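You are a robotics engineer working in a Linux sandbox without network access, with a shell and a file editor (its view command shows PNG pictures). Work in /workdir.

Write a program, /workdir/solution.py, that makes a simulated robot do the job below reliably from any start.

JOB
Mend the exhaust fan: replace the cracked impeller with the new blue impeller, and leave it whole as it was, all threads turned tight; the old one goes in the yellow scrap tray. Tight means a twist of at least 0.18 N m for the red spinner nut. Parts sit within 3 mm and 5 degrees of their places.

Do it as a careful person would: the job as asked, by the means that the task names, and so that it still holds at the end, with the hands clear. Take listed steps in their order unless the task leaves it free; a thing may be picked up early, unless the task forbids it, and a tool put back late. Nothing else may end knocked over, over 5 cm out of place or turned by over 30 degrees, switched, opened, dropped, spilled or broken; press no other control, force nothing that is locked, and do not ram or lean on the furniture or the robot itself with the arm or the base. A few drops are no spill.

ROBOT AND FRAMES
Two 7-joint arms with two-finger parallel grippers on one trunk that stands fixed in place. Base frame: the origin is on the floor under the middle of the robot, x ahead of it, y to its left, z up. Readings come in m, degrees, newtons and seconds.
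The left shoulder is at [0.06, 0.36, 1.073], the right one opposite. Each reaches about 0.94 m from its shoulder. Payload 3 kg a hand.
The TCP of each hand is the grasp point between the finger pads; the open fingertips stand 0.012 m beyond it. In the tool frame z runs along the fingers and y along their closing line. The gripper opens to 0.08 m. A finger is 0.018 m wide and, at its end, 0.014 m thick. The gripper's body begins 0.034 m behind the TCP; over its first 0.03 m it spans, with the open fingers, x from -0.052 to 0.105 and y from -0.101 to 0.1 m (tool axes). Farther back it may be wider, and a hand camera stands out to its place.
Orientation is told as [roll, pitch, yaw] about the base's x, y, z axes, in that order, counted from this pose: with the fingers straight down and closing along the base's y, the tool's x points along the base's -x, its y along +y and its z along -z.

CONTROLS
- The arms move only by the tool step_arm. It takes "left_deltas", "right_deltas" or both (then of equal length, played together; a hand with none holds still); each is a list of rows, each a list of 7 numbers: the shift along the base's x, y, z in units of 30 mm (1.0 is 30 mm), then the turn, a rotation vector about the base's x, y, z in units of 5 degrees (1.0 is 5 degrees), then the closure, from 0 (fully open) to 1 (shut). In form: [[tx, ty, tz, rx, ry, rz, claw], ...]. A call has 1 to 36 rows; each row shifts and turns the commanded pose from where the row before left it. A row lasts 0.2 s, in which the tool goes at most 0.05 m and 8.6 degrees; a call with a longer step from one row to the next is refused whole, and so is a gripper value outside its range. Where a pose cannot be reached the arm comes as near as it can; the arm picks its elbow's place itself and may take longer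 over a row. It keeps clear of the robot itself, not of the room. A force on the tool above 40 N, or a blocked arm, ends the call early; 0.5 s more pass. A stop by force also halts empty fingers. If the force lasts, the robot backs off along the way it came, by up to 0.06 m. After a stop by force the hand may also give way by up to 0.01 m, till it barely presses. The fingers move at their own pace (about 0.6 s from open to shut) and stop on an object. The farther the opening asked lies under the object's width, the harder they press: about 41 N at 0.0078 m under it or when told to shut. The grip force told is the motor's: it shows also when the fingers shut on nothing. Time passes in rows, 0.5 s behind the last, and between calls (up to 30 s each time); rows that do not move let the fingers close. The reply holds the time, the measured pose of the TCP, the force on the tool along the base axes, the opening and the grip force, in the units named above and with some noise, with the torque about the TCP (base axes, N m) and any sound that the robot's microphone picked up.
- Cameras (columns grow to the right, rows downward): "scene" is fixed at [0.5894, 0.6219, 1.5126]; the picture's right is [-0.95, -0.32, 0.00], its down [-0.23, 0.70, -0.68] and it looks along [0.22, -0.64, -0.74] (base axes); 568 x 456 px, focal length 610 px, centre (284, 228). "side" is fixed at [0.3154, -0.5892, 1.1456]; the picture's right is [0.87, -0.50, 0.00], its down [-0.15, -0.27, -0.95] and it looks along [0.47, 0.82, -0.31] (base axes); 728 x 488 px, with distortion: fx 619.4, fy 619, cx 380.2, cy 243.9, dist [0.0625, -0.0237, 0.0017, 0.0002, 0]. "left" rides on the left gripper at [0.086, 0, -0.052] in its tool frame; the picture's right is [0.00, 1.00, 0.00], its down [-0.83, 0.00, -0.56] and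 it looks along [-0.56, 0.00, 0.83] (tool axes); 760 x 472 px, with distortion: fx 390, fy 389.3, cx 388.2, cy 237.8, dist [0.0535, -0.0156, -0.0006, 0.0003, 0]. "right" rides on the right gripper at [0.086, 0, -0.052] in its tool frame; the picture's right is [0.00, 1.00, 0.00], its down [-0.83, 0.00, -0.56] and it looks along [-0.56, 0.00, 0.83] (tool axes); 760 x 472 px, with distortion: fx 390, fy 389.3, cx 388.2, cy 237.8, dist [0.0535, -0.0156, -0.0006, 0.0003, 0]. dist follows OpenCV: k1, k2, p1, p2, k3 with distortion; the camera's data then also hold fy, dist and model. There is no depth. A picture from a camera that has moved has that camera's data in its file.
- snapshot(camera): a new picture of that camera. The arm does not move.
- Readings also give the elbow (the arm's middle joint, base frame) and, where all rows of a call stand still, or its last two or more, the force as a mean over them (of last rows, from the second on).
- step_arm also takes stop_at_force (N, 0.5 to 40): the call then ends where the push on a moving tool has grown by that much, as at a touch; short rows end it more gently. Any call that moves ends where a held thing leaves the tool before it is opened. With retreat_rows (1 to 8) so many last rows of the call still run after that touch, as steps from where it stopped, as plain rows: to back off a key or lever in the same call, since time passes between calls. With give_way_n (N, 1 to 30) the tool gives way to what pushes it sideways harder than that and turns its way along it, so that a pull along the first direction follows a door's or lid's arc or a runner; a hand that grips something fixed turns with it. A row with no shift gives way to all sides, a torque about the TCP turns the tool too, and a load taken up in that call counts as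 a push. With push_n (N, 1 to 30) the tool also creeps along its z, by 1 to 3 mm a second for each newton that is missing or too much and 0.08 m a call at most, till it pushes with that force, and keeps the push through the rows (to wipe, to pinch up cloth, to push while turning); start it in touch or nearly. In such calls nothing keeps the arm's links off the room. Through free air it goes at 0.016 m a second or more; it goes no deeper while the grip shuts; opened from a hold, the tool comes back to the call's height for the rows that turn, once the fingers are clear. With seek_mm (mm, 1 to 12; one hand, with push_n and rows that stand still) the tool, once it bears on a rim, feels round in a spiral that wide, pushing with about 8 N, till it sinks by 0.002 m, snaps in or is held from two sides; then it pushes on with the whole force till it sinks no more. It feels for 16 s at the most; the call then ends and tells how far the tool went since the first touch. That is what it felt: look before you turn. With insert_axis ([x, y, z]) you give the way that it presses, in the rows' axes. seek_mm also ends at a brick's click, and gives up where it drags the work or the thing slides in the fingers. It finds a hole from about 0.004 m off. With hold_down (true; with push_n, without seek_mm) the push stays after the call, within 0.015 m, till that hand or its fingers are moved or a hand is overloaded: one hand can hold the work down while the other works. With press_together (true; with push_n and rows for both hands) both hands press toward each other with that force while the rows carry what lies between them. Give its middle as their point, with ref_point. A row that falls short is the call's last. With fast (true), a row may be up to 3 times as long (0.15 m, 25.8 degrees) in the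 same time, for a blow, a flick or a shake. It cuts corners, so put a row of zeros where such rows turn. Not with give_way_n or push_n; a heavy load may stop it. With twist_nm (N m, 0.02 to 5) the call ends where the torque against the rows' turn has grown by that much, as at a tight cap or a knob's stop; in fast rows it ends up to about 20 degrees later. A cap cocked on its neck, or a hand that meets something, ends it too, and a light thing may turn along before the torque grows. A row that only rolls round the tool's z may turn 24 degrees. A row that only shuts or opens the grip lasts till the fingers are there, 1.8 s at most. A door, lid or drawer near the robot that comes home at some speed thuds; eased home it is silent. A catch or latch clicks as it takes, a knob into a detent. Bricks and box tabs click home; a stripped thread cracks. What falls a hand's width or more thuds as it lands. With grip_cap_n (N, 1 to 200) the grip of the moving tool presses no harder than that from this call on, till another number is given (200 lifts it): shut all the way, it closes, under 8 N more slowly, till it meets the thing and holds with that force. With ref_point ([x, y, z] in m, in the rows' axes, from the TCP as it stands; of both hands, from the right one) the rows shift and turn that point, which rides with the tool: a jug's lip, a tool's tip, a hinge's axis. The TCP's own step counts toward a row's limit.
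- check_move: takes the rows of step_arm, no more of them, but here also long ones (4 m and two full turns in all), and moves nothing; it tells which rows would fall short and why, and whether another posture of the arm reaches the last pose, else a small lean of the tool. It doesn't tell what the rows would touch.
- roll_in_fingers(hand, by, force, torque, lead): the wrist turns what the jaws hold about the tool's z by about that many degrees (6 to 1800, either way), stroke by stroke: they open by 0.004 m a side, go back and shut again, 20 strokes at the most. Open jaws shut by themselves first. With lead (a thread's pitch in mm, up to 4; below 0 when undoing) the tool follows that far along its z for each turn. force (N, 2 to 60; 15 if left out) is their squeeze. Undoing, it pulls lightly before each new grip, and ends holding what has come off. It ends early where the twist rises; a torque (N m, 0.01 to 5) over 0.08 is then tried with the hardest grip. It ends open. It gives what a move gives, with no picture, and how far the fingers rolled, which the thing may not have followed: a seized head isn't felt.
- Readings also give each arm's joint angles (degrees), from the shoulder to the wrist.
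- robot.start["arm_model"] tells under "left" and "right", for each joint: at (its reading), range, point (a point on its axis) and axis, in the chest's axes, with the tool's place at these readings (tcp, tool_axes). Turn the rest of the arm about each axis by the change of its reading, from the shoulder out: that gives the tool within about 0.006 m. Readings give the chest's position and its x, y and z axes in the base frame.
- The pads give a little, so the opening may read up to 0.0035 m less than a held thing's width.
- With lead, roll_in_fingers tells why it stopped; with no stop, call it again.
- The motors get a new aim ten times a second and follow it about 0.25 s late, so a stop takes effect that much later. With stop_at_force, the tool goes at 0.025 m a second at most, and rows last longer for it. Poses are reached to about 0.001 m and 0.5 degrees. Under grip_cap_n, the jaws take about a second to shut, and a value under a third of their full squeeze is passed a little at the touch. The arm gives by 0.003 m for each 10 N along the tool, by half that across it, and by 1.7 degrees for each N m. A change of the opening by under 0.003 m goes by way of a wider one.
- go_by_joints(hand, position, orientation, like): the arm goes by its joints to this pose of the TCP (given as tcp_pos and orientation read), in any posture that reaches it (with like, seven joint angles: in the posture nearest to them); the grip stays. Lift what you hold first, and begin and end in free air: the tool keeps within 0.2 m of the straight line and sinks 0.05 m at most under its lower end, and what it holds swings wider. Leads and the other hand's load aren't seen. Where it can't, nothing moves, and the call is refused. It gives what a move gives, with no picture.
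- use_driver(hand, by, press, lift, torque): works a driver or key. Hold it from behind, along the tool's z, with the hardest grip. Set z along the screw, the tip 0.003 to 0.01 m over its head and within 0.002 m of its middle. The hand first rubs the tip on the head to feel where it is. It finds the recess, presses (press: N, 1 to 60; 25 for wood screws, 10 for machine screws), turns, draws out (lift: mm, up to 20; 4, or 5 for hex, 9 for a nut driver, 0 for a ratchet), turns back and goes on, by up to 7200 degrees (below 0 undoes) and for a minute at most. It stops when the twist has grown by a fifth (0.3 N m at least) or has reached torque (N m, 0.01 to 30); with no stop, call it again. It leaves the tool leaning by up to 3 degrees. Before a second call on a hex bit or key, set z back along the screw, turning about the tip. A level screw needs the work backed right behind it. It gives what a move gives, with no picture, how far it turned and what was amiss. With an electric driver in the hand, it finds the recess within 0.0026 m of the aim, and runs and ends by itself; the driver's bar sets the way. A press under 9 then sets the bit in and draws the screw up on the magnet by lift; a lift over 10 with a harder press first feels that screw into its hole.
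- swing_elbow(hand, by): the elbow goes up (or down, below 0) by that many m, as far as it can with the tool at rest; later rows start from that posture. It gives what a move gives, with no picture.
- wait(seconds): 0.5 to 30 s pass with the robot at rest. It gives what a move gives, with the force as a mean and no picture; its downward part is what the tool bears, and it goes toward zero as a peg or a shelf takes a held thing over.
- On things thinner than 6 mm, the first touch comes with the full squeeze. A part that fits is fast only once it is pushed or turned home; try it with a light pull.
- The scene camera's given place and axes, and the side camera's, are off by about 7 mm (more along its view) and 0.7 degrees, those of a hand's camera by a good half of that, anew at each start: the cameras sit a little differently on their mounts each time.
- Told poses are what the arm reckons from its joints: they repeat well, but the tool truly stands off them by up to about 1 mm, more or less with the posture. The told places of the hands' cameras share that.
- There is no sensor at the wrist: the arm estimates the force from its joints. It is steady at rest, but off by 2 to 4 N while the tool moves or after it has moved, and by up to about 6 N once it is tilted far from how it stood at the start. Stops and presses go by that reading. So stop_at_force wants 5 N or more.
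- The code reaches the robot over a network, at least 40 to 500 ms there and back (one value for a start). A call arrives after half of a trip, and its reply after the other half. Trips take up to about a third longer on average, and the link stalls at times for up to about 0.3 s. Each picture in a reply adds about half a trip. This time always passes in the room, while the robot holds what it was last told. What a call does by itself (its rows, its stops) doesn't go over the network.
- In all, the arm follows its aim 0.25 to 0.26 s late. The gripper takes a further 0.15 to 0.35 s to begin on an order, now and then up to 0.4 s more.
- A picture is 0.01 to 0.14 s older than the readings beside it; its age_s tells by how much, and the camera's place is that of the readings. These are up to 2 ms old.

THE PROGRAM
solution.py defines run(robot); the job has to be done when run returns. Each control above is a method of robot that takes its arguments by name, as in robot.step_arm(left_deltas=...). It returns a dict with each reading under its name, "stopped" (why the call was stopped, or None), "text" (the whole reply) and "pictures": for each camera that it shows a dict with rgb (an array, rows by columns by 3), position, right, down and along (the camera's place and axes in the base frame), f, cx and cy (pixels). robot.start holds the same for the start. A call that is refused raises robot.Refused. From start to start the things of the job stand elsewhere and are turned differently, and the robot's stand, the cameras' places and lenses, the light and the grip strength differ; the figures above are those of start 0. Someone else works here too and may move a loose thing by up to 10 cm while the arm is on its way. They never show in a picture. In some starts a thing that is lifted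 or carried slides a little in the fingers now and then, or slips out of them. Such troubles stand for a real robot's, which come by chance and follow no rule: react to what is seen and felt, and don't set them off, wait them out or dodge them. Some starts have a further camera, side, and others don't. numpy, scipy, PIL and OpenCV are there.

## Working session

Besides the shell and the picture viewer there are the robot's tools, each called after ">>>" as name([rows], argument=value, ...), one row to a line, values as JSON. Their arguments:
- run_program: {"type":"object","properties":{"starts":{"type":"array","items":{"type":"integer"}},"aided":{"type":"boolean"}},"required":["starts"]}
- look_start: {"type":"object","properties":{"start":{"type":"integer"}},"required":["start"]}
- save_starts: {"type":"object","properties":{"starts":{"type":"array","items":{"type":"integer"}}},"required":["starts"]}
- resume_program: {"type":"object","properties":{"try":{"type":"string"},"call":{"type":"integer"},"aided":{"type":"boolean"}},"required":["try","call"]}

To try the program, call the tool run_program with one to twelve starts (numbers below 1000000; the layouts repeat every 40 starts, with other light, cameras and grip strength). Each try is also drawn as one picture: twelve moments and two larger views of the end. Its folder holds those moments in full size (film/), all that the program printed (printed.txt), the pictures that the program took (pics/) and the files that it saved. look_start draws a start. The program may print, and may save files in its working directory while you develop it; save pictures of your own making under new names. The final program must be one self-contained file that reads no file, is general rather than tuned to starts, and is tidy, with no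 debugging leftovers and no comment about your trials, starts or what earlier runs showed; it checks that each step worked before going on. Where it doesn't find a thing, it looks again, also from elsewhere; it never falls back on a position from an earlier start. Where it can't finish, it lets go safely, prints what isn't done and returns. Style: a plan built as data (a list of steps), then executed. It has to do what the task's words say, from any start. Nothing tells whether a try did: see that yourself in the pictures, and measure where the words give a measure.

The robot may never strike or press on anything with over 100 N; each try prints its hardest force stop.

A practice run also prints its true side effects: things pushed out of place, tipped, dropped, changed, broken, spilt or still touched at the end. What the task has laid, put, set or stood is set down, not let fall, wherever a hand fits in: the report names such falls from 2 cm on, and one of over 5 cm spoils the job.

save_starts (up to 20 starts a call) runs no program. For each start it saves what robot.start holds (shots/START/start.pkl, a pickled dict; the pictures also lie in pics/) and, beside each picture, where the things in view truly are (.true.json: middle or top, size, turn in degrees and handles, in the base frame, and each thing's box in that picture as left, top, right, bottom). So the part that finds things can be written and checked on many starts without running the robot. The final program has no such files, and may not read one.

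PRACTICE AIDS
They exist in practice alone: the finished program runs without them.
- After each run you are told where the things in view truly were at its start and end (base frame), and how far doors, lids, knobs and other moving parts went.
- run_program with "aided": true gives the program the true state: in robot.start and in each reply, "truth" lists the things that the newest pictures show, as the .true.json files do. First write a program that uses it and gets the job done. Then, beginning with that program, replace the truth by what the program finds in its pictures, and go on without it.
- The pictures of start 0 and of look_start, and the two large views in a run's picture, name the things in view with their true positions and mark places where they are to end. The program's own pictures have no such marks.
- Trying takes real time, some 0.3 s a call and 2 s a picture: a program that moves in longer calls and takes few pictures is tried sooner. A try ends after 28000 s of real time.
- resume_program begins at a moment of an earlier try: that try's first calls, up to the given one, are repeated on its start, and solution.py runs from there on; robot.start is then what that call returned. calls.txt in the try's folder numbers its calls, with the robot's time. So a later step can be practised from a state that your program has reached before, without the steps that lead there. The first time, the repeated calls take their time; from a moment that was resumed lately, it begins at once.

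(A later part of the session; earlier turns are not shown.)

>>> run_program(starts=[931804,453960,778428,881460,792670,608490,430452,499392,264419,483009])

```text
start 931804: the program ran to its end; ended at 452 s after 175 calls; force stops 0; side effects: none; picture: runs/030_start931804/film.png
truly, at the start (base frame, m): new blue impeller middle [0.782, 0.171, 0.756], turned -74.0 degrees; red spinner nut middle [0.685, 0.01, 0.815], turned -90.0 degrees; white grille middle [0.685, 0.01, 0.822], turned -90.0 degrees; cracked impeller middle [0.685, 0.008, 0.79], turned -90.0 degrees; scrap top [0.695, -0.165, 0.744], turned -90.0 degrees; white outlet module middle [0.64, -0.33, 0.754], turned -90.0 degrees; yellow scrap tray middle [0.695, -0.165, 0.752], turned -90.0 degrees; white switch module middle [0.64, -0.399, 0.756], turned -90.0 degrees; speed knob middle [0.75, -0.305, 0.749], turned -90.0 degrees; black fuse module middle [0.64, -0.456, 0.758], turned -90.0 degrees; kitchen scale tare button middle [0.724, 0.415, 0.899], slid to -0.0 (shut 0.0, open 0.002); white switch module middle [0.64, -0.513, 0.756], turned -90.0 degrees; grey regulator module middle [0.64, -0.582, 0.759], turned -90.0 degrees
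truly, at the end (base frame, m): new blue impeller middle [0.683, 0.009, 0.79], turned -139.0 degrees; red spinner nut middle [0.685, 0.01, 0.815], turned 91.0 degrees; white grille middle [0.685, 0.01, 0.822], turned -90.0 degrees; cracked impeller middle [0.695, -0.164, 0.76], turned -17.0 degrees; scrap top [0.695, -0.165, 0.744], turned -90.0 degrees; kitchen scale tare button middle [0.724, 0.415, 0.899], slid to -0.0 (shut 0.0, open 0.002); white switch module middle [0.64, -0.399, 0.756], turned -90.0 degrees; white outlet module middle [0.64, -0.33, 0.754], turned -90.0 degrees; black fuse module middle [0.64, -0.456, 0.758], turned -90.0 degrees; white switch module middle [0.64, -0.513, 0.756], turned -90.0 degrees; kitchen scale middle [0.81, 0.47, 0.889], turned -90.0 degrees; grey regulator module middle [0.64, -0.582, 0.759], turned -90.0 degrees; speed knob middle [0.75, -0.305, 0.749], turned -90.0 degrees
truly, parts that move: kitchen scale tare button slides from 0 (shut) to 2 (open) mm: -0 at the start, -0 to -0 on the way, -0 at the end; right test bench drawer slides from 0 (shut) to 385 (open) mm: 0 at the start, 0 to 0 on the way, 0 at the end; tester power switch slides from 0 (shut) to 18 (open) mm: 0 at the start, 0 to 0 on the way, 0 at the end; red test button slides from 0 (shut) to 4 (open) mm: -0 at the start, -0 to -0 on the way, -0 at the end; tester needle turns from 0 (shut) to 95 (open) degrees: 0 at the start, 0 to 0 on the way, 0 at the end
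The nut held against a twist of 0.21 N m.
The fan is mended.

start 453960: the program ran to its end; ended at 469 s after 176 calls; force stops 0; side effects: none; picture: runs/030_start453960/film.png
truly, at the start (base frame, m): new blue impeller middle [0.732, 0.237, 0.756], turned -79.0 degrees; red spinner nut middle [0.785, 0.06, 0.815], turned -90.0 degrees; white grille middle [0.785, 0.06, 0.822], turned -90.0 degrees; cracked impeller middle [0.785, 0.058, 0.79], turned -90.0 degrees; scrap top [0.795, -0.115, 0.744], turned -90.0 degrees; white outlet module middle [0.74, -0.28, 0.754], turned -90.0 degrees; white switch module middle [0.74, -0.349, 0.756], turned -90.0 degrees; yellow scrap tray middle [0.795, -0.115, 0.752], turned -90.0 degrees; black fuse module middle [0.74, -0.406, 0.758], turned -90.0 degrees; speed knob middle [0.85, -0.255, 0.749], turned -90.0 degrees; white switch module middle [0.74, -0.463, 0.756], turned -90.0 degrees
truly, at the end (base frame, m): new blue impeller middle [0.783, 0.059, 0.79], turned -151.0 degrees; red spinner nut middle [0.785, 0.06, 0.815], turned 84.0 degrees; white grille middle [0.785, 0.06, 0.822], turned -90.0 degrees; cracked impeller middle [0.793, -0.117, 0.76], turned -75.0 degrees; scrap top [0.795, -0.115, 0.744], turned -90.0 degrees; kitchen scale tare button middle [0.824, 0.465, 0.899], slid to -0.0 (shut 0.0, open 0.002); white switch module middle [0.74, -0.349, 0.756], turned -90.0 degrees; black fuse module middle [0.74, -0.406, 0.758], turned -90.0 degrees; white outlet module middle [0.74, -0.28, 0.754], turned -90.0 degrees; white switch module middle [0.74, -0.463, 0.756], turned -90.0 degrees
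truly, parts that move: kitchen scale tare button slides from 0 (shut) to 2 (open) mm: -0 at the start, -0 to -0 on the way, -0 at the end; red test button slides from 0 (shut) to 4 (open) mm: -0 at the start, -0 to -0 on the way, -0 at the end; right test bench drawer slides from 0 (shut) to 385 (open) mm: 0 at the start, 0 to 0 on the way, 0 at the end; tester power switch slides from 0 (shut) to 18 (open) mm: 0 at the start, 0 to 0 on the way, 0 at the end; tester needle turns from 0 (shut) to 95 (open) degrees: 0 at the start, 0 to 0 on the way, 0 at the end; heat knob turns from 0 (shut) to 270 (open) degrees: 0 at the start, 0 to 0 on the way, 0 at the end
The nut held against a twist of 0.21 N m.
The fan is mended.

start 778428: the program ran to its end; ended at 520 s after 195 calls; force stops 0; side effects: none; picture: runs/030_start778428/film.png
truly, at the start (base frame, m): new blue impeller middle [0.649, 0.025, 0.756], turned 111.0 degrees; red spinner nut middle [0.685, -0.14, 0.815], turned -90.0 degrees; white grille middle [0.685, -0.14, 0.822], turned -90.0 degrees; cracked impeller middle [0.685, -0.142, 0.79], turned -90.0 degrees; scrap top [0.695, -0.315, 0.744], turned -90.0 degrees; kitchen scale tare button middle [0.724, 0.265, 0.899], slid to -0.0 (shut 0.0, open 0.002); kitchen scale middle [0.81, 0.32, 0.889], turned -90.0 degrees; yellow scrap tray middle [0.695, -0.315, 0.752], turned -90.0 degrees
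truly, at the end (base frame, m): new blue impeller middle [0.686, -0.138, 0.79], turned 67.0 degrees; red spinner nut middle [0.685, -0.14, 0.815], turned 91.0 degrees; white grille middle [0.685, -0.14, 0.822], turned -90.0 degrees; cracked impeller middle [0.696, -0.315, 0.76], turned -39.0 degrees; scrap top [0.695, -0.315, 0.744], turned -90.0 degrees; kitchen scale tare button middle [0.724, 0.265, 0.899], slid to -0.0 (shut 0.0, open 0.002); white outlet module middle [0.64, -0.48, 0.754], turned -90.0 degrees; kitchen scale middle [0.81, 0.32, 0.889], turned -90.0 degrees; yellow scrap tray middle [0.695, -0.315, 0.752], turned -90.0 degrees; white switch module middle [0.64, -0.549, 0.756], turned -90.0 degrees; black fuse module middle [0.64, -0.606, 0.758], turned -90.0 degrees
truly, parts that move: kitchen scale tare button slides from 0 (shut) to 2 (open) mm: -0 at the start, -0 to -0 on the way, -0 at the end; right test bench drawer slides from 0 (shut) to 385 (open) mm: 0 at the start, 0 to 0 on the way, 0 at the end; red test button slides from 0 (shut) to 4 (open) mm: -0 at the start, -0 to -0 on the way, -0 at the end; tester power switch slides from 0 (shut) to 18 (open) mm: 0 at the start, 0 to 0 on the way, 0 at the end; tester needle turns from 0 (shut) to 95 (open) degrees: 0 at the start, 0 to 0 on the way, 0 at the end; heat knob turns from 0 (shut) to 270 (open) degrees: 0 at the start, 0 to 0 on the way, 0 at the end
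The nut held against a twist of 0.21 N m.
Could not put the grille on: the grille slipped out of the fingers.
The fan is mended.

start 881460: the program ran to its end; ended at 500 s after 187 calls; force stops 0; side effects: none; picture: runs/030_start881460/film.png
truly, at the start (base frame, m): new blue impeller middle [0.7, 0.078, 0.756], turned 24.0 degrees; red spinner nut middle [0.685, -0.09, 0.815], turned -90.0 degrees; white grille middle [0.685, -0.09, 0.822], turned -90.0 degrees; cracked impeller middle [0.685, -0.092, 0.79], turned -90.0 degrees; scrap top [0.695, -0.265, 0.744], turned -90.0 degrees; kitchen scale tare button middle [0.724, 0.315, 0.899], slid to -0.0 (shut 0.0, open 0.002); white outlet module middle [0.64, -0.43, 0.754], turned -90.0 degrees; white switch module middle [0.64, -0.499, 0.756], turned -90.0 degrees; black fuse module middle [0.64, -0.556, 0.758], turned -90.0 degrees; yellow scrap tray middle [0.695, -0.265, 0.752], turned -90.0 degrees; kitchen scale middle [0.81, 0.37, 0.889], turned -90.0 degrees; speed knob middle [0.75, -0.405, 0.749], turned -90.0 degrees; white switch module middle [0.64, -0.613, 0.756], turned -90.0 degrees; grey regulator module middle [0.64, -0.682, 0.759], turned -90.0 degrees
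truly, at the end (base frame, m): new blue impeller middle [0.687, -0.09, 0.79], turned -7.0 degrees; red spinner nut middle [0.685, -0.09, 0.815], turned 93.0 degrees; white grille middle [0.685, -0.09, 0.822], turned -90.0 degrees; cracked impeller middle [0.696, -0.267, 0.76], turned -48.0 degrees; scrap top [0.695, -0.265, 0.744], turned -90.0 degrees; kitchen scale tare button middle [0.724, 0.315, 0.899], slid to -0.0 (shut 0.0, open 0.002); white outlet module middle [0.64, -0.43, 0.754], turned -90.0 degrees; white switch module middle [0.64, -0.499, 0.756], turned -90.0 degrees; kitchen scale middle [0.81, 0.37, 0.889], turned -90.0 degrees; black fuse module middle [0.64, -0.556, 0.758], turned -90.0 degrees; yellow scrap tray middle [0.695, -0.265, 0.752], turned -90.0 degrees; speed knob middle [0.75, -0.405, 0.749], turned -90.0 degrees; white switch module middle [0.64, -0.613, 0.756], turned -90.0 degrees
truly, parts that move: kitchen scale tare button slides from 0 (shut) to 2 (open) mm: -0 at the start, -0 to -0 on the way, -0 at the end; right test bench drawer slides from 0 (shut) to 385 (open) mm: 0 at the start, 0 to 0 on the way, 0 at the end; red test button slides from 0 (shut) to 4 (open) mm: -0 at the start, -0 to -0 on the way, -0 at the end; tester power switch slides from 0 (shut) to 18 (open) mm: 0 at the start, 0 to 0 on the way, 0 at the end; tester needle turns from 0 (shut) to 95 (open) degrees: 0 at the start, 0 to 0 on the way, 0 at the end; heat knob turns from 0 (shut) to 270 (open) degrees: 0 at the start, 0 to 0 on the way, 0 at the end
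The nut held against a twist of 0.21 N m.
Could not put the grille on: the fingers did not close on the grille (gap 0.000 m).
The fan is mended.

start 792670: the program ran to its end; ended at 495 s after 196 calls; force stops 0; side effects: none; picture: runs/030_start792670/film.png
truly, at the start (base frame, m): new blue impeller middle [0.701, 0.146, 0.756], turned -33.0 degrees; red spinner nut middle [0.685, -0.04, 0.815], turned -90.0 degrees; white grille middle [0.685, -0.04, 0.822], turned -90.0 degrees; cracked impeller middle [0.685, -0.042, 0.79], turned -90.0 degrees; scrap top [0.695, -0.215, 0.744], turned -90.0 degrees; kitchen scale tare button middle [0.724, 0.365, 0.899], slid to -0.0 (shut 0.0, open 0.002); white outlet module middle [0.64, -0.38, 0.754], turned -90.0 degrees; white switch module middle [0.64, -0.449, 0.756], turned -90.0 degrees; yellow scrap tray middle [0.695, -0.215, 0.752], turned -90.0 degrees; black fuse module middle [0.64, -0.506, 0.758], turned -90.0 degrees; speed knob middle [0.75, -0.355, 0.749], turned -90.0 degrees; white switch module middle [0.64, -0.563, 0.756], turned -90.0 degrees; kitchen scale middle [0.81, 0.42, 0.889], turned -90.0 degrees; grey regulator module middle [0.64, -0.632, 0.759], turned -90.0 degrees
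truly, at the end (base frame, m): new blue impeller middle [0.685, -0.042, 0.79], turned -88.0 degrees; red spinner nut middle [0.685, -0.04, 0.815], turned 90.0 degrees; white grille middle [0.685, -0.04, 0.822], turned -90.0 degrees; cracked impeller middle [0.694, -0.216, 0.76], turned -54.0 degrees; scrap top [0.695, -0.215, 0.744], turned -90.0 degrees; white outlet module middle [0.64, -0.38, 0.754], turned -90.0 degrees; white switch module middle [0.64, -0.449, 0.756], turned -90.0 degrees; black fuse module middle [0.64, -0.506, 0.758], turned -90.0 degrees; kitchen scale middle [0.81, 0.42, 0.889], turned -90.0 degrees; white switch module middle [0.64, -0.563, 0.756], turned -90.0 degrees; yellow scrap tray middle [0.695, -0.215, 0.752], turned -90.0 degrees; speed knob middle [0.75, -0.355, 0.749], turned -90.0 degrees
truly, parts that move: kitchen scale tare button slides from 0 (shut) to 2 (open) mm: -0 at the start, -0 to -0 on the way, -0 at the end; right test bench drawer slides from 0 (shut) to 385 (open) mm: 0 at the start, 0 to 0 on the way, 0 at the end; red test button slides from 0 (shut) to 4 (open) mm: -0 at the start, -0 to -0 on the way, -0 at the end; tester power switch slides from 0 (shut) to 18 (open) mm: 0 at the start, 0 to 0 on the way, 0 at the end; tester needle turns from 0 (shut) to 95 (open) degrees: 0 at the start, 0 to 0 on the way, 0 at the end
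The nut held against a twist of 0.21 N m.
Could not put the grille on: the fingers did not close on the grille (gap 0.000 m).
The fan is mended.

start 608490: the program ran to its end; ended at 493 s after 173 calls; force stops 0; side effects: none; picture: runs/030_start608490/film.png
truly, at the start (base frame, m): new blue impeller middle [0.7, 0.223, 0.756], turned -34.0 degrees; red spinner nut middle [0.735, 0.06, 0.815], turned -90.0 degrees; white grille middle [0.735, 0.06, 0.822], turned -90.0 degrees; cracked impeller middle [0.735, 0.058, 0.79], turned -90.0 degrees; scrap top [0.745, -0.115, 0.744], turned -90.0 degrees; white outlet module middle [0.69, -0.28, 0.754], turned -90.0 degrees; white switch module middle [0.69, -0.349, 0.756], turned -90.0 degrees; black fuse module middle [0.69, -0.406, 0.758], turned -90.0 degrees; yellow scrap tray middle [0.745, -0.115, 0.752], turned -90.0 degrees; speed knob middle [0.8, -0.255, 0.749], turned -90.0 degrees; white switch module middle [0.69, -0.463, 0.756], turned -90.0 degrees; grey regulator module middle [0.69, -0.532, 0.759], turned -90.0 degrees; kitchen scale tare button middle [0.774, 0.465, 0.899], slid to -0.0 (shut 0.0, open 0.002)
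truly, at the end (base frame, m): new blue impeller middle [0.737, 0.06, 0.79], turned -6.0 degrees; red spinner nut middle [0.735, 0.06, 0.815], turned 92.0 degrees; white grille middle [0.735, 0.06, 0.822], turned -90.0 degrees; cracked impeller middle [0.745, -0.116, 0.76], turned -6.0 degrees; scrap top [0.745, -0.115, 0.744], turned -90.0 degrees; kitchen scale tare button middle [0.774, 0.465, 0.899], slid to -0.0 (shut 0.0, open 0.002); white switch module middle [0.69, -0.349, 0.756], turned -90.0 degrees; black fuse module middle [0.69, -0.406, 0.758], turned -90.0 degrees; white outlet module middle [0.69, -0.28, 0.754], turned -90.0 degrees; white switch module middle [0.69, -0.463, 0.756], turned -90.0 degrees; grey regulator module middle [0.69, -0.532, 0.759], turned -90.0 degrees
truly, parts that move: kitchen scale tare button slides from 0 (shut) to 2 (open) mm: -0 at the start, -0 to -0 on the way, -0 at the end; red test button slides from 0 (shut) to 4 (open) mm: -0 at the start, -0 to -0 on the way, -0 at the end; right test bench drawer slides from 0 (shut) to 385 (open) mm: 0 at the start, 0 to 0 on the way, 0 at the end; tester power switch slides from 0 (shut) to 18 (open) mm: 0 at the start, 0 to 0 on the way, 0 at the end; tester needle turns from 0 (shut) to 95 (open) degrees: 0 at the start, 0 to 0 on the way, 0 at the end; heat knob turns from 0 (shut) to 270 (open) degrees: 0 at the start, 0 to 0 on the way, 0 at the end
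The nut held against a twist of 0.21 N m.
The fan is mended.

start 430452: the program ran to its end; ended at 485 s after 187 calls; force stops 0; side effects: none; picture: runs/030_start430452/film.png
truly, at the start (base frame, m): new blue impeller middle [0.746, 0.164, 0.756], turned 162.0 degrees; red spinner nut middle [0.735, 0.01, 0.815], turned -90.0 degrees; white grille middle [0.735, 0.01, 0.822], turned -90.0 degrees; cracked impeller middle [0.735, 0.008, 0.79], turned -90.0 degrees; scrap top [0.745, -0.165, 0.744], turned -90.0 degrees; kitchen scale tare button middle [0.774, 0.415, 0.899], slid to -0.0 (shut 0.0, open 0.002); kitchen scale middle [0.86, 0.47, 0.889], turned -90.0 degrees; white outlet module middle [0.69, -0.33, 0.754], turned -90.0 degrees; yellow scrap tray middle [0.745, -0.165, 0.752], turned -90.0 degrees; white switch module middle [0.69, -0.399, 0.756], turned -90.0 degrees
truly, at the end (base frame, m): new blue impeller middle [0.736, 0.012, 0.79], turned 51.0 degrees; red spinner nut middle [0.735, 0.01, 0.815], turned 89.0 degrees; white grille middle [0.735, 0.01, 0.822], turned -90.0 degrees; cracked impeller middle [0.747, -0.166, 0.76], turned -14.0 degrees; scrap top [0.745, -0.165, 0.744], turned -90.0 degrees; kitchen scale tare button middle [0.774, 0.415, 0.899], slid to -0.0 (shut 0.0, open 0.002); white switch module middle [0.69, -0.399, 0.756], turned -90.0 degrees; white outlet module middle [0.69, -0.33, 0.754], turned -90.0 degrees; black fuse module middle [0.69, -0.456, 0.758], turned -90.0 degrees; white switch module middle [0.69, -0.513, 0.756], turned -90.0 degrees
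truly, parts that move: kitchen scale tare button slides from 0 (shut) to 2 (open) mm: -0 at the start, -0 to -0 on the way, -0 at the end; red test button slides from 0 (shut) to 4 (open) mm: -0 at the start, -0 to -0 on the way, -0 at the end; right test bench drawer slides from 0 (shut) to 385 (open) mm: 0 at the start, 0 to 0 on the way, 0 at the end; tester power switch slides from 0 (shut) to 18 (open) mm: 0 at the start, 0 to 0 on the way, 0 at the end; tester needle turns from 0 (shut) to 95 (open) degrees: 0 at the start, 0 to 0 on the way, 0 at the end
The nut held against a twist of 0.21 N m.
Could not put the grille on: the grille slipped out of the fingers.
The fan is mended.

start 499392: the program ran to its end; ended at 478 s after 176 calls; force stops 0; side effects: none; picture: runs/030_start499392/film.png
truly, at the start (base frame, m): new blue impeller middle [0.661, 0.109, 0.756], turned 65.0 degrees; red spinner nut middle [0.685, -0.04, 0.815], turned -90.0 degrees; white grille middle [0.685, -0.04, 0.822], turned -90.0 degrees; cracked impeller middle [0.685, -0.042, 0.79], turned -90.0 degrees; scrap top [0.695, -0.215, 0.744], turned -90.0 degrees; kitchen scale tare button middle [0.724, 0.365, 0.899], slid to -0.0 (shut 0.0, open 0.002); white outlet module middle [0.64, -0.38, 0.754], turned -90.0 degrees; white switch module middle [0.64, -0.449, 0.756], turned -90.0 degrees; yellow scrap tray middle [0.695, -0.215, 0.752], turned -90.0 degrees; speed knob middle [0.75, -0.355, 0.749], turned -90.0 degrees; black fuse module middle [0.64, -0.506, 0.758], turned -90.0 degrees; white switch module middle [0.64, -0.563, 0.756], turned -90.0 degrees; kitchen scale middle [0.81, 0.42, 0.889], turned -90.0 degrees
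truly, at the end (base frame, m): new blue impeller middle [0.688, -0.039, 0.79], turned 15.0 degrees; red spinner nut middle [0.685, -0.04, 0.815], turned 89.0 degrees; white grille middle [0.685, -0.04, 0.822], turned -90.0 degrees; cracked impeller middle [0.695, -0.214, 0.76], turned -54.0 degrees; scrap top [0.695, -0.215, 0.744], turned -90.0 degrees; kitchen scale tare button middle [0.724, 0.365, 0.899], slid to -0.0 (shut 0.0, open 0.002); white outlet module middle [0.64, -0.38, 0.754], turned -90.0 degrees; white switch module middle [0.64, -0.449, 0.756], turned -90.0 degrees; black fuse module middle [0.64, -0.506, 0.758], turned -90.0 degrees; kitchen scale middle [0.81, 0.42, 0.889], turned -90.0 degrees; white switch module middle [0.64, -0.563, 0.756], turned -90.0 degrees; yellow scrap tray middle [0.695, -0.215, 0.752], turned -90.0 degrees; speed knob middle [0.75, -0.355, 0.749], turned -90.0 degrees
truly, parts that move: kitchen scale tare button slides from 0 (shut) to 2 (open) mm: -0 at the start, -0 to -0 on the way, -0 at the end; right test bench drawer slides from 0 (shut) to 385 (open) mm: 0 at the start, 0 to 0 on the way, 0 at the end; red test button slides from 0 (shut) to 4 (open) mm: -0 at the start, -0 to -0 on the way, -0 at the end; tester power switch slides from 0 (shut) to 18 (open) mm: 0 at the start, 0 to 0 on the way, 0 at the end; tester needle turns from 0 (shut) to 95 (open) degrees: 0 at the start, 0 to 0 on the way, 0 at the end
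The nut held against a twist of 0.21 N m.
The fan is mended.

start 264419: the program ran to its end; ended at 479 s after 185 calls; force stops 0; side effects: none; picture: runs/030_start264419/film.png
truly, at the start (base frame, m): new blue impeller middle [0.785, 0.204, 0.756], turned 157.0 degrees; red spinner nut middle [0.735, 0.01, 0.815], turned -90.0 degrees; white grille middle [0.735, 0.01, 0.822], turned -90.0 degrees; cracked impeller middle [0.735, 0.008, 0.79], turned -90.0 degrees; scrap top [0.745, -0.165, 0.744], turned -90.0 degrees; white outlet module middle [0.69, -0.33, 0.754], turned -90.0 degrees; white switch module middle [0.69, -0.399, 0.756], turned -90.0 degrees; black fuse module middle [0.69, -0.456, 0.758], turned -90.0 degrees; yellow scrap tray middle [0.745, -0.165, 0.752], turned -90.0 degrees; kitchen scale middle [0.86, 0.47, 0.889], turned -90.0 degrees; speed knob middle [0.8, -0.305, 0.749], turned -90.0 degrees; white switch module middle [0.69, -0.513, 0.756], turned -90.0 degrees
truly, at the end (base frame, m): new blue impeller middle [0.737, 0.011, 0.79], turned 32.0 degrees; red spinner nut middle [0.735, 0.01, 0.815], turned 85.0 degrees; white grille middle [0.735, 0.01, 0.822], turned -90.0 degrees; cracked impeller middle [0.747, -0.166, 0.76], turned -17.0 degrees; scrap top [0.745, -0.165, 0.744], turned -90.0 degrees; white switch module middle [0.69, -0.399, 0.756], turned -90.0 degrees; white outlet module middle [0.69, -0.33, 0.754], turned -90.0 degrees; black fuse module middle [0.69, -0.456, 0.758], turned -90.0 degrees; white switch module middle [0.69, -0.513, 0.756], turned -90.0 degrees
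truly, parts that move: kitchen scale tare button slides from 0 (shut) to 2 (open) mm: -0 at the start, -0 to -0 on the way, -0 at the end; right test bench drawer slides from 0 (shut) to 385 (open) mm: 0 at the start, 0 to 0 on the way, 0 at the end; red test button slides from 0 (shut) to 4 (open) mm: -0 at the start, -0 to -0 on the way, -0 at the end; tester power switch slides from 0 (shut) to 18 (open) mm: 0 at the start, 0 to 0 on the way, 0 at the end; tester needle turns from 0 (shut) to 95 (open) degrees: 0 at the start, 0 to 0 on the way, 0 at the end; heat knob turns from 0 (shut) to 270 (open) degrees: 0 at the start, 0 to 0 on the way, 0 at the end
The nut held against a twist of 0.21 N m.
The fan is mended.

start 483009: the program ran to its end; ended at 477 s after 179 calls; force stops 0; side effects: none; picture: runs/030_start483009/film.png
truly, at the start (base frame, m): new blue impeller middle [0.794, 0.125, 0.756], turned -122.0 degrees; red spinner nut middle [0.735, -0.04, 0.815], turned -90.0 degrees; white grille middle [0.735, -0.04, 0.822], turned -90.0 degrees; cracked impeller middle [0.735, -0.042, 0.79], turned -90.0 degrees; scrap top [0.745, -0.215, 0.744], turned -90.0 degrees; kitchen scale tare button middle [0.774, 0.365, 0.899], slid to -0.0 (shut 0.0, open 0.002); white outlet module middle [0.69, -0.38, 0.754], turned -90.0 degrees; white switch module middle [0.69, -0.449, 0.756], turned -90.0 degrees; black fuse module middle [0.69, -0.506, 0.758], turned -90.0 degrees; yellow scrap tray middle [0.745, -0.215, 0.752], turned -90.0 degrees; kitchen scale middle [0.86, 0.42, 0.889], turned -90.0 degrees; speed knob middle [0.8, -0.355, 0.749], turned -90.0 degrees
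truly, at the end (base frame, m): new blue impeller middle [0.733, -0.041, 0.79], turned -145.0 degrees; red spinner nut middle [0.735, -0.04, 0.815], turned 96.0 degrees; white grille middle [0.735, -0.04, 0.822], turned -90.0 degrees; cracked impeller middle [0.746, -0.216, 0.76], turned -45.0 degrees; scrap top [0.745, -0.215, 0.744], turned -90.0 degrees; white outlet module middle [0.69, -0.38, 0.754], turned -90.0 degrees; white switch module middle [0.69, -0.449, 0.756], turned -90.0 degrees; black fuse module middle [0.69, -0.506, 0.758], turned -90.0 degrees; white switch module middle [0.69, -0.563, 0.756], turned -90.0 degrees
truly, parts that move: kitchen scale tare button slides from 0 (shut) to 2 (open) mm: -0 at the start, -0 to -0 on the way, -0 at the end; right test bench drawer slides from 0 (shut) to 385 (open) mm: 0 at the start, 0 to 0 on the way, 0 at the end; red test button slides from 0 (shut) to 4 (open) mm: -0 at the start, -0 to -0 on the way, -0 at the end; tester power switch slides from 0 (shut) to 18 (open) mm: 0 at the start, 0 to 0 on the way, 0 at the end; tester needle turns from 0 (shut) to 95 (open) degrees: 0 at the start, 0 to 0 on the way, 0 at the end; heat knob turns from 0 (shut) to 270 (open) degrees: 0 at the start, 0 to 0 on the way, 0 at the end
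The nut held against a twist of 0.21 N m.
The fan is mended.
```

View /workdir/runs/030_start778428/film.png

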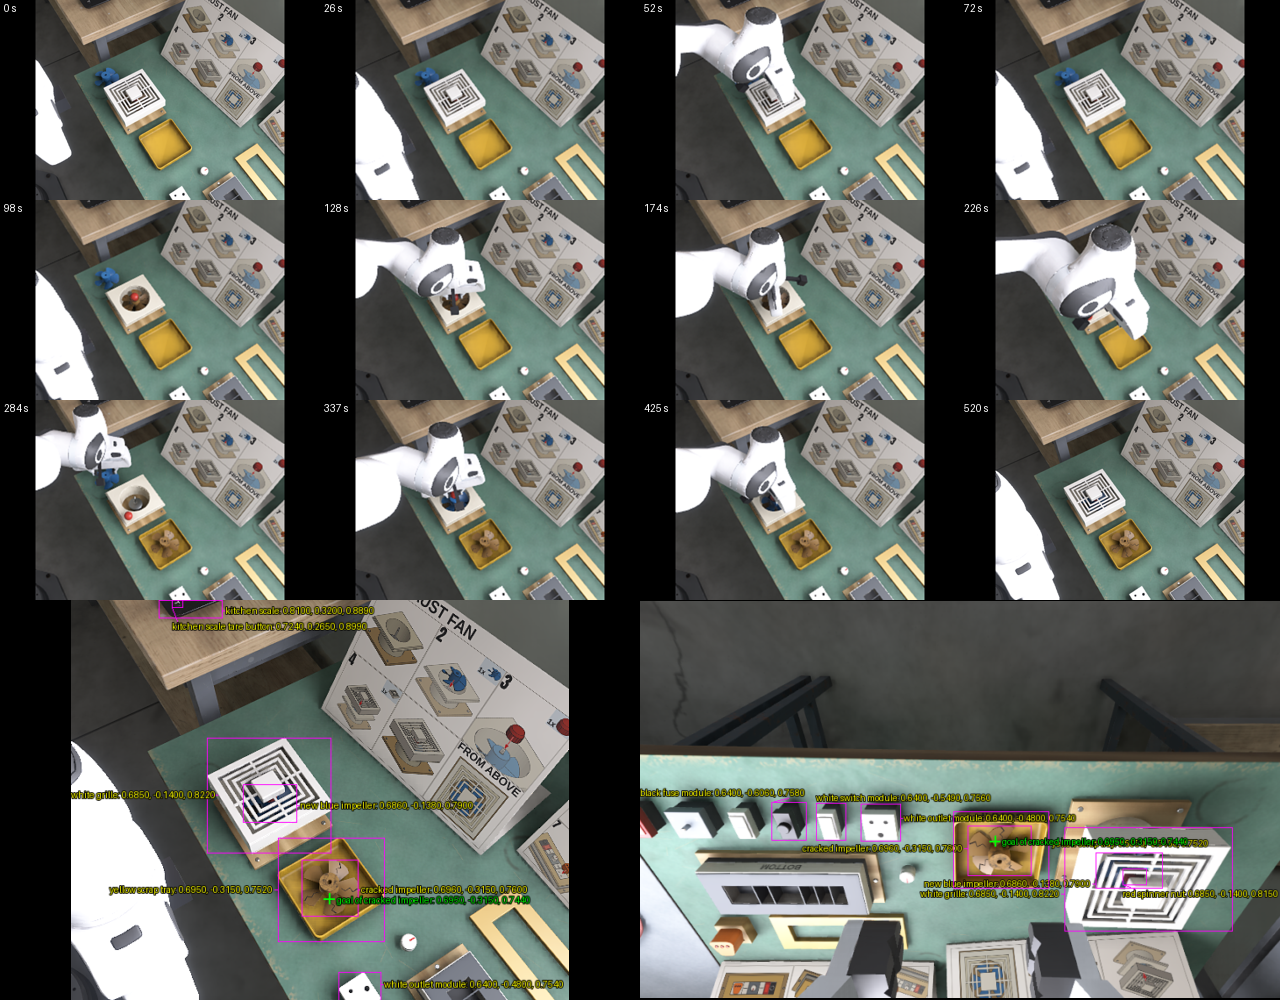

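```bash
cd /workdir; grep -h "  \. turn" runs/029_start168/log.txt | tail -7 | cut -c1-200; grep -h "  \. turn" runs/029_start85/log.txt | tail -6 | cut -c1-200; grep -n -i -E "torque|twist" runs/030_start778428/calls.txt | tail -8 | cut -c1-260; head -5 runs/030_start778428/calls.txt | cut -c1-200
```

```text
  . turn 229.1993 [0.0001,-0.0003,0.0011] [0.8,2.5,1.7]  []
  . turn 229.0005 [0.0001,-0.0001,0.0006] [-0.7,1.2,0.4]  []
  . turn 229.3014 [0.0001,-0.,0.0006] [-2.2,3.1,-0.9]  []
  . turn 229.1998 [-0.,-0.0002,0.0002] [0.4,0.5,0.4]  []
  . turn 188.7003 [-0.0001,-0.,0.002] [-0.3,1.5,0.8] : the torque grew by the amoun []
  . turn 1.8997 [0.0001,-0.0002,0.0021] [-0.4,0.6,0.1]  the torque grew by the amount []
  . turn 1.6003 [0.0002,-0.0002,0.0024] [0.5,1.9,0.]  the torque grew by the amount []
  . turn 229.4035 [-0.0002,-0.0001,-0.0002] [3.,-1.6,-0.1]  []
  . turn 229.0998 [-0.0001,-0.0001,-0.0003] [-1.2,-0.1,0.2]  []
  . turn 229.2993 [-0.0009,0.,-0.] [-4.3,0.8,0.1]  []
  . turn 187.6010 [0.0005,0.0003,0.0003] [3.3,0.1,-1.3]  the torque grew by the amount []
  . turn 4.2000 [0.0003,0.0002,0.0006] [2.,1.,-0.1] the torque grew by the amount  []
  . turn 2.5002 [0.0001,0.0001,0.0005] [1.6,-0.1,-0.7] the torque grew by the amount  []
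1 4.6 s step_arm
2 9.4 s step_arm
3 9.7 s snapshot
4 15.0 s step_arm
5 15.3 s snapshot
```

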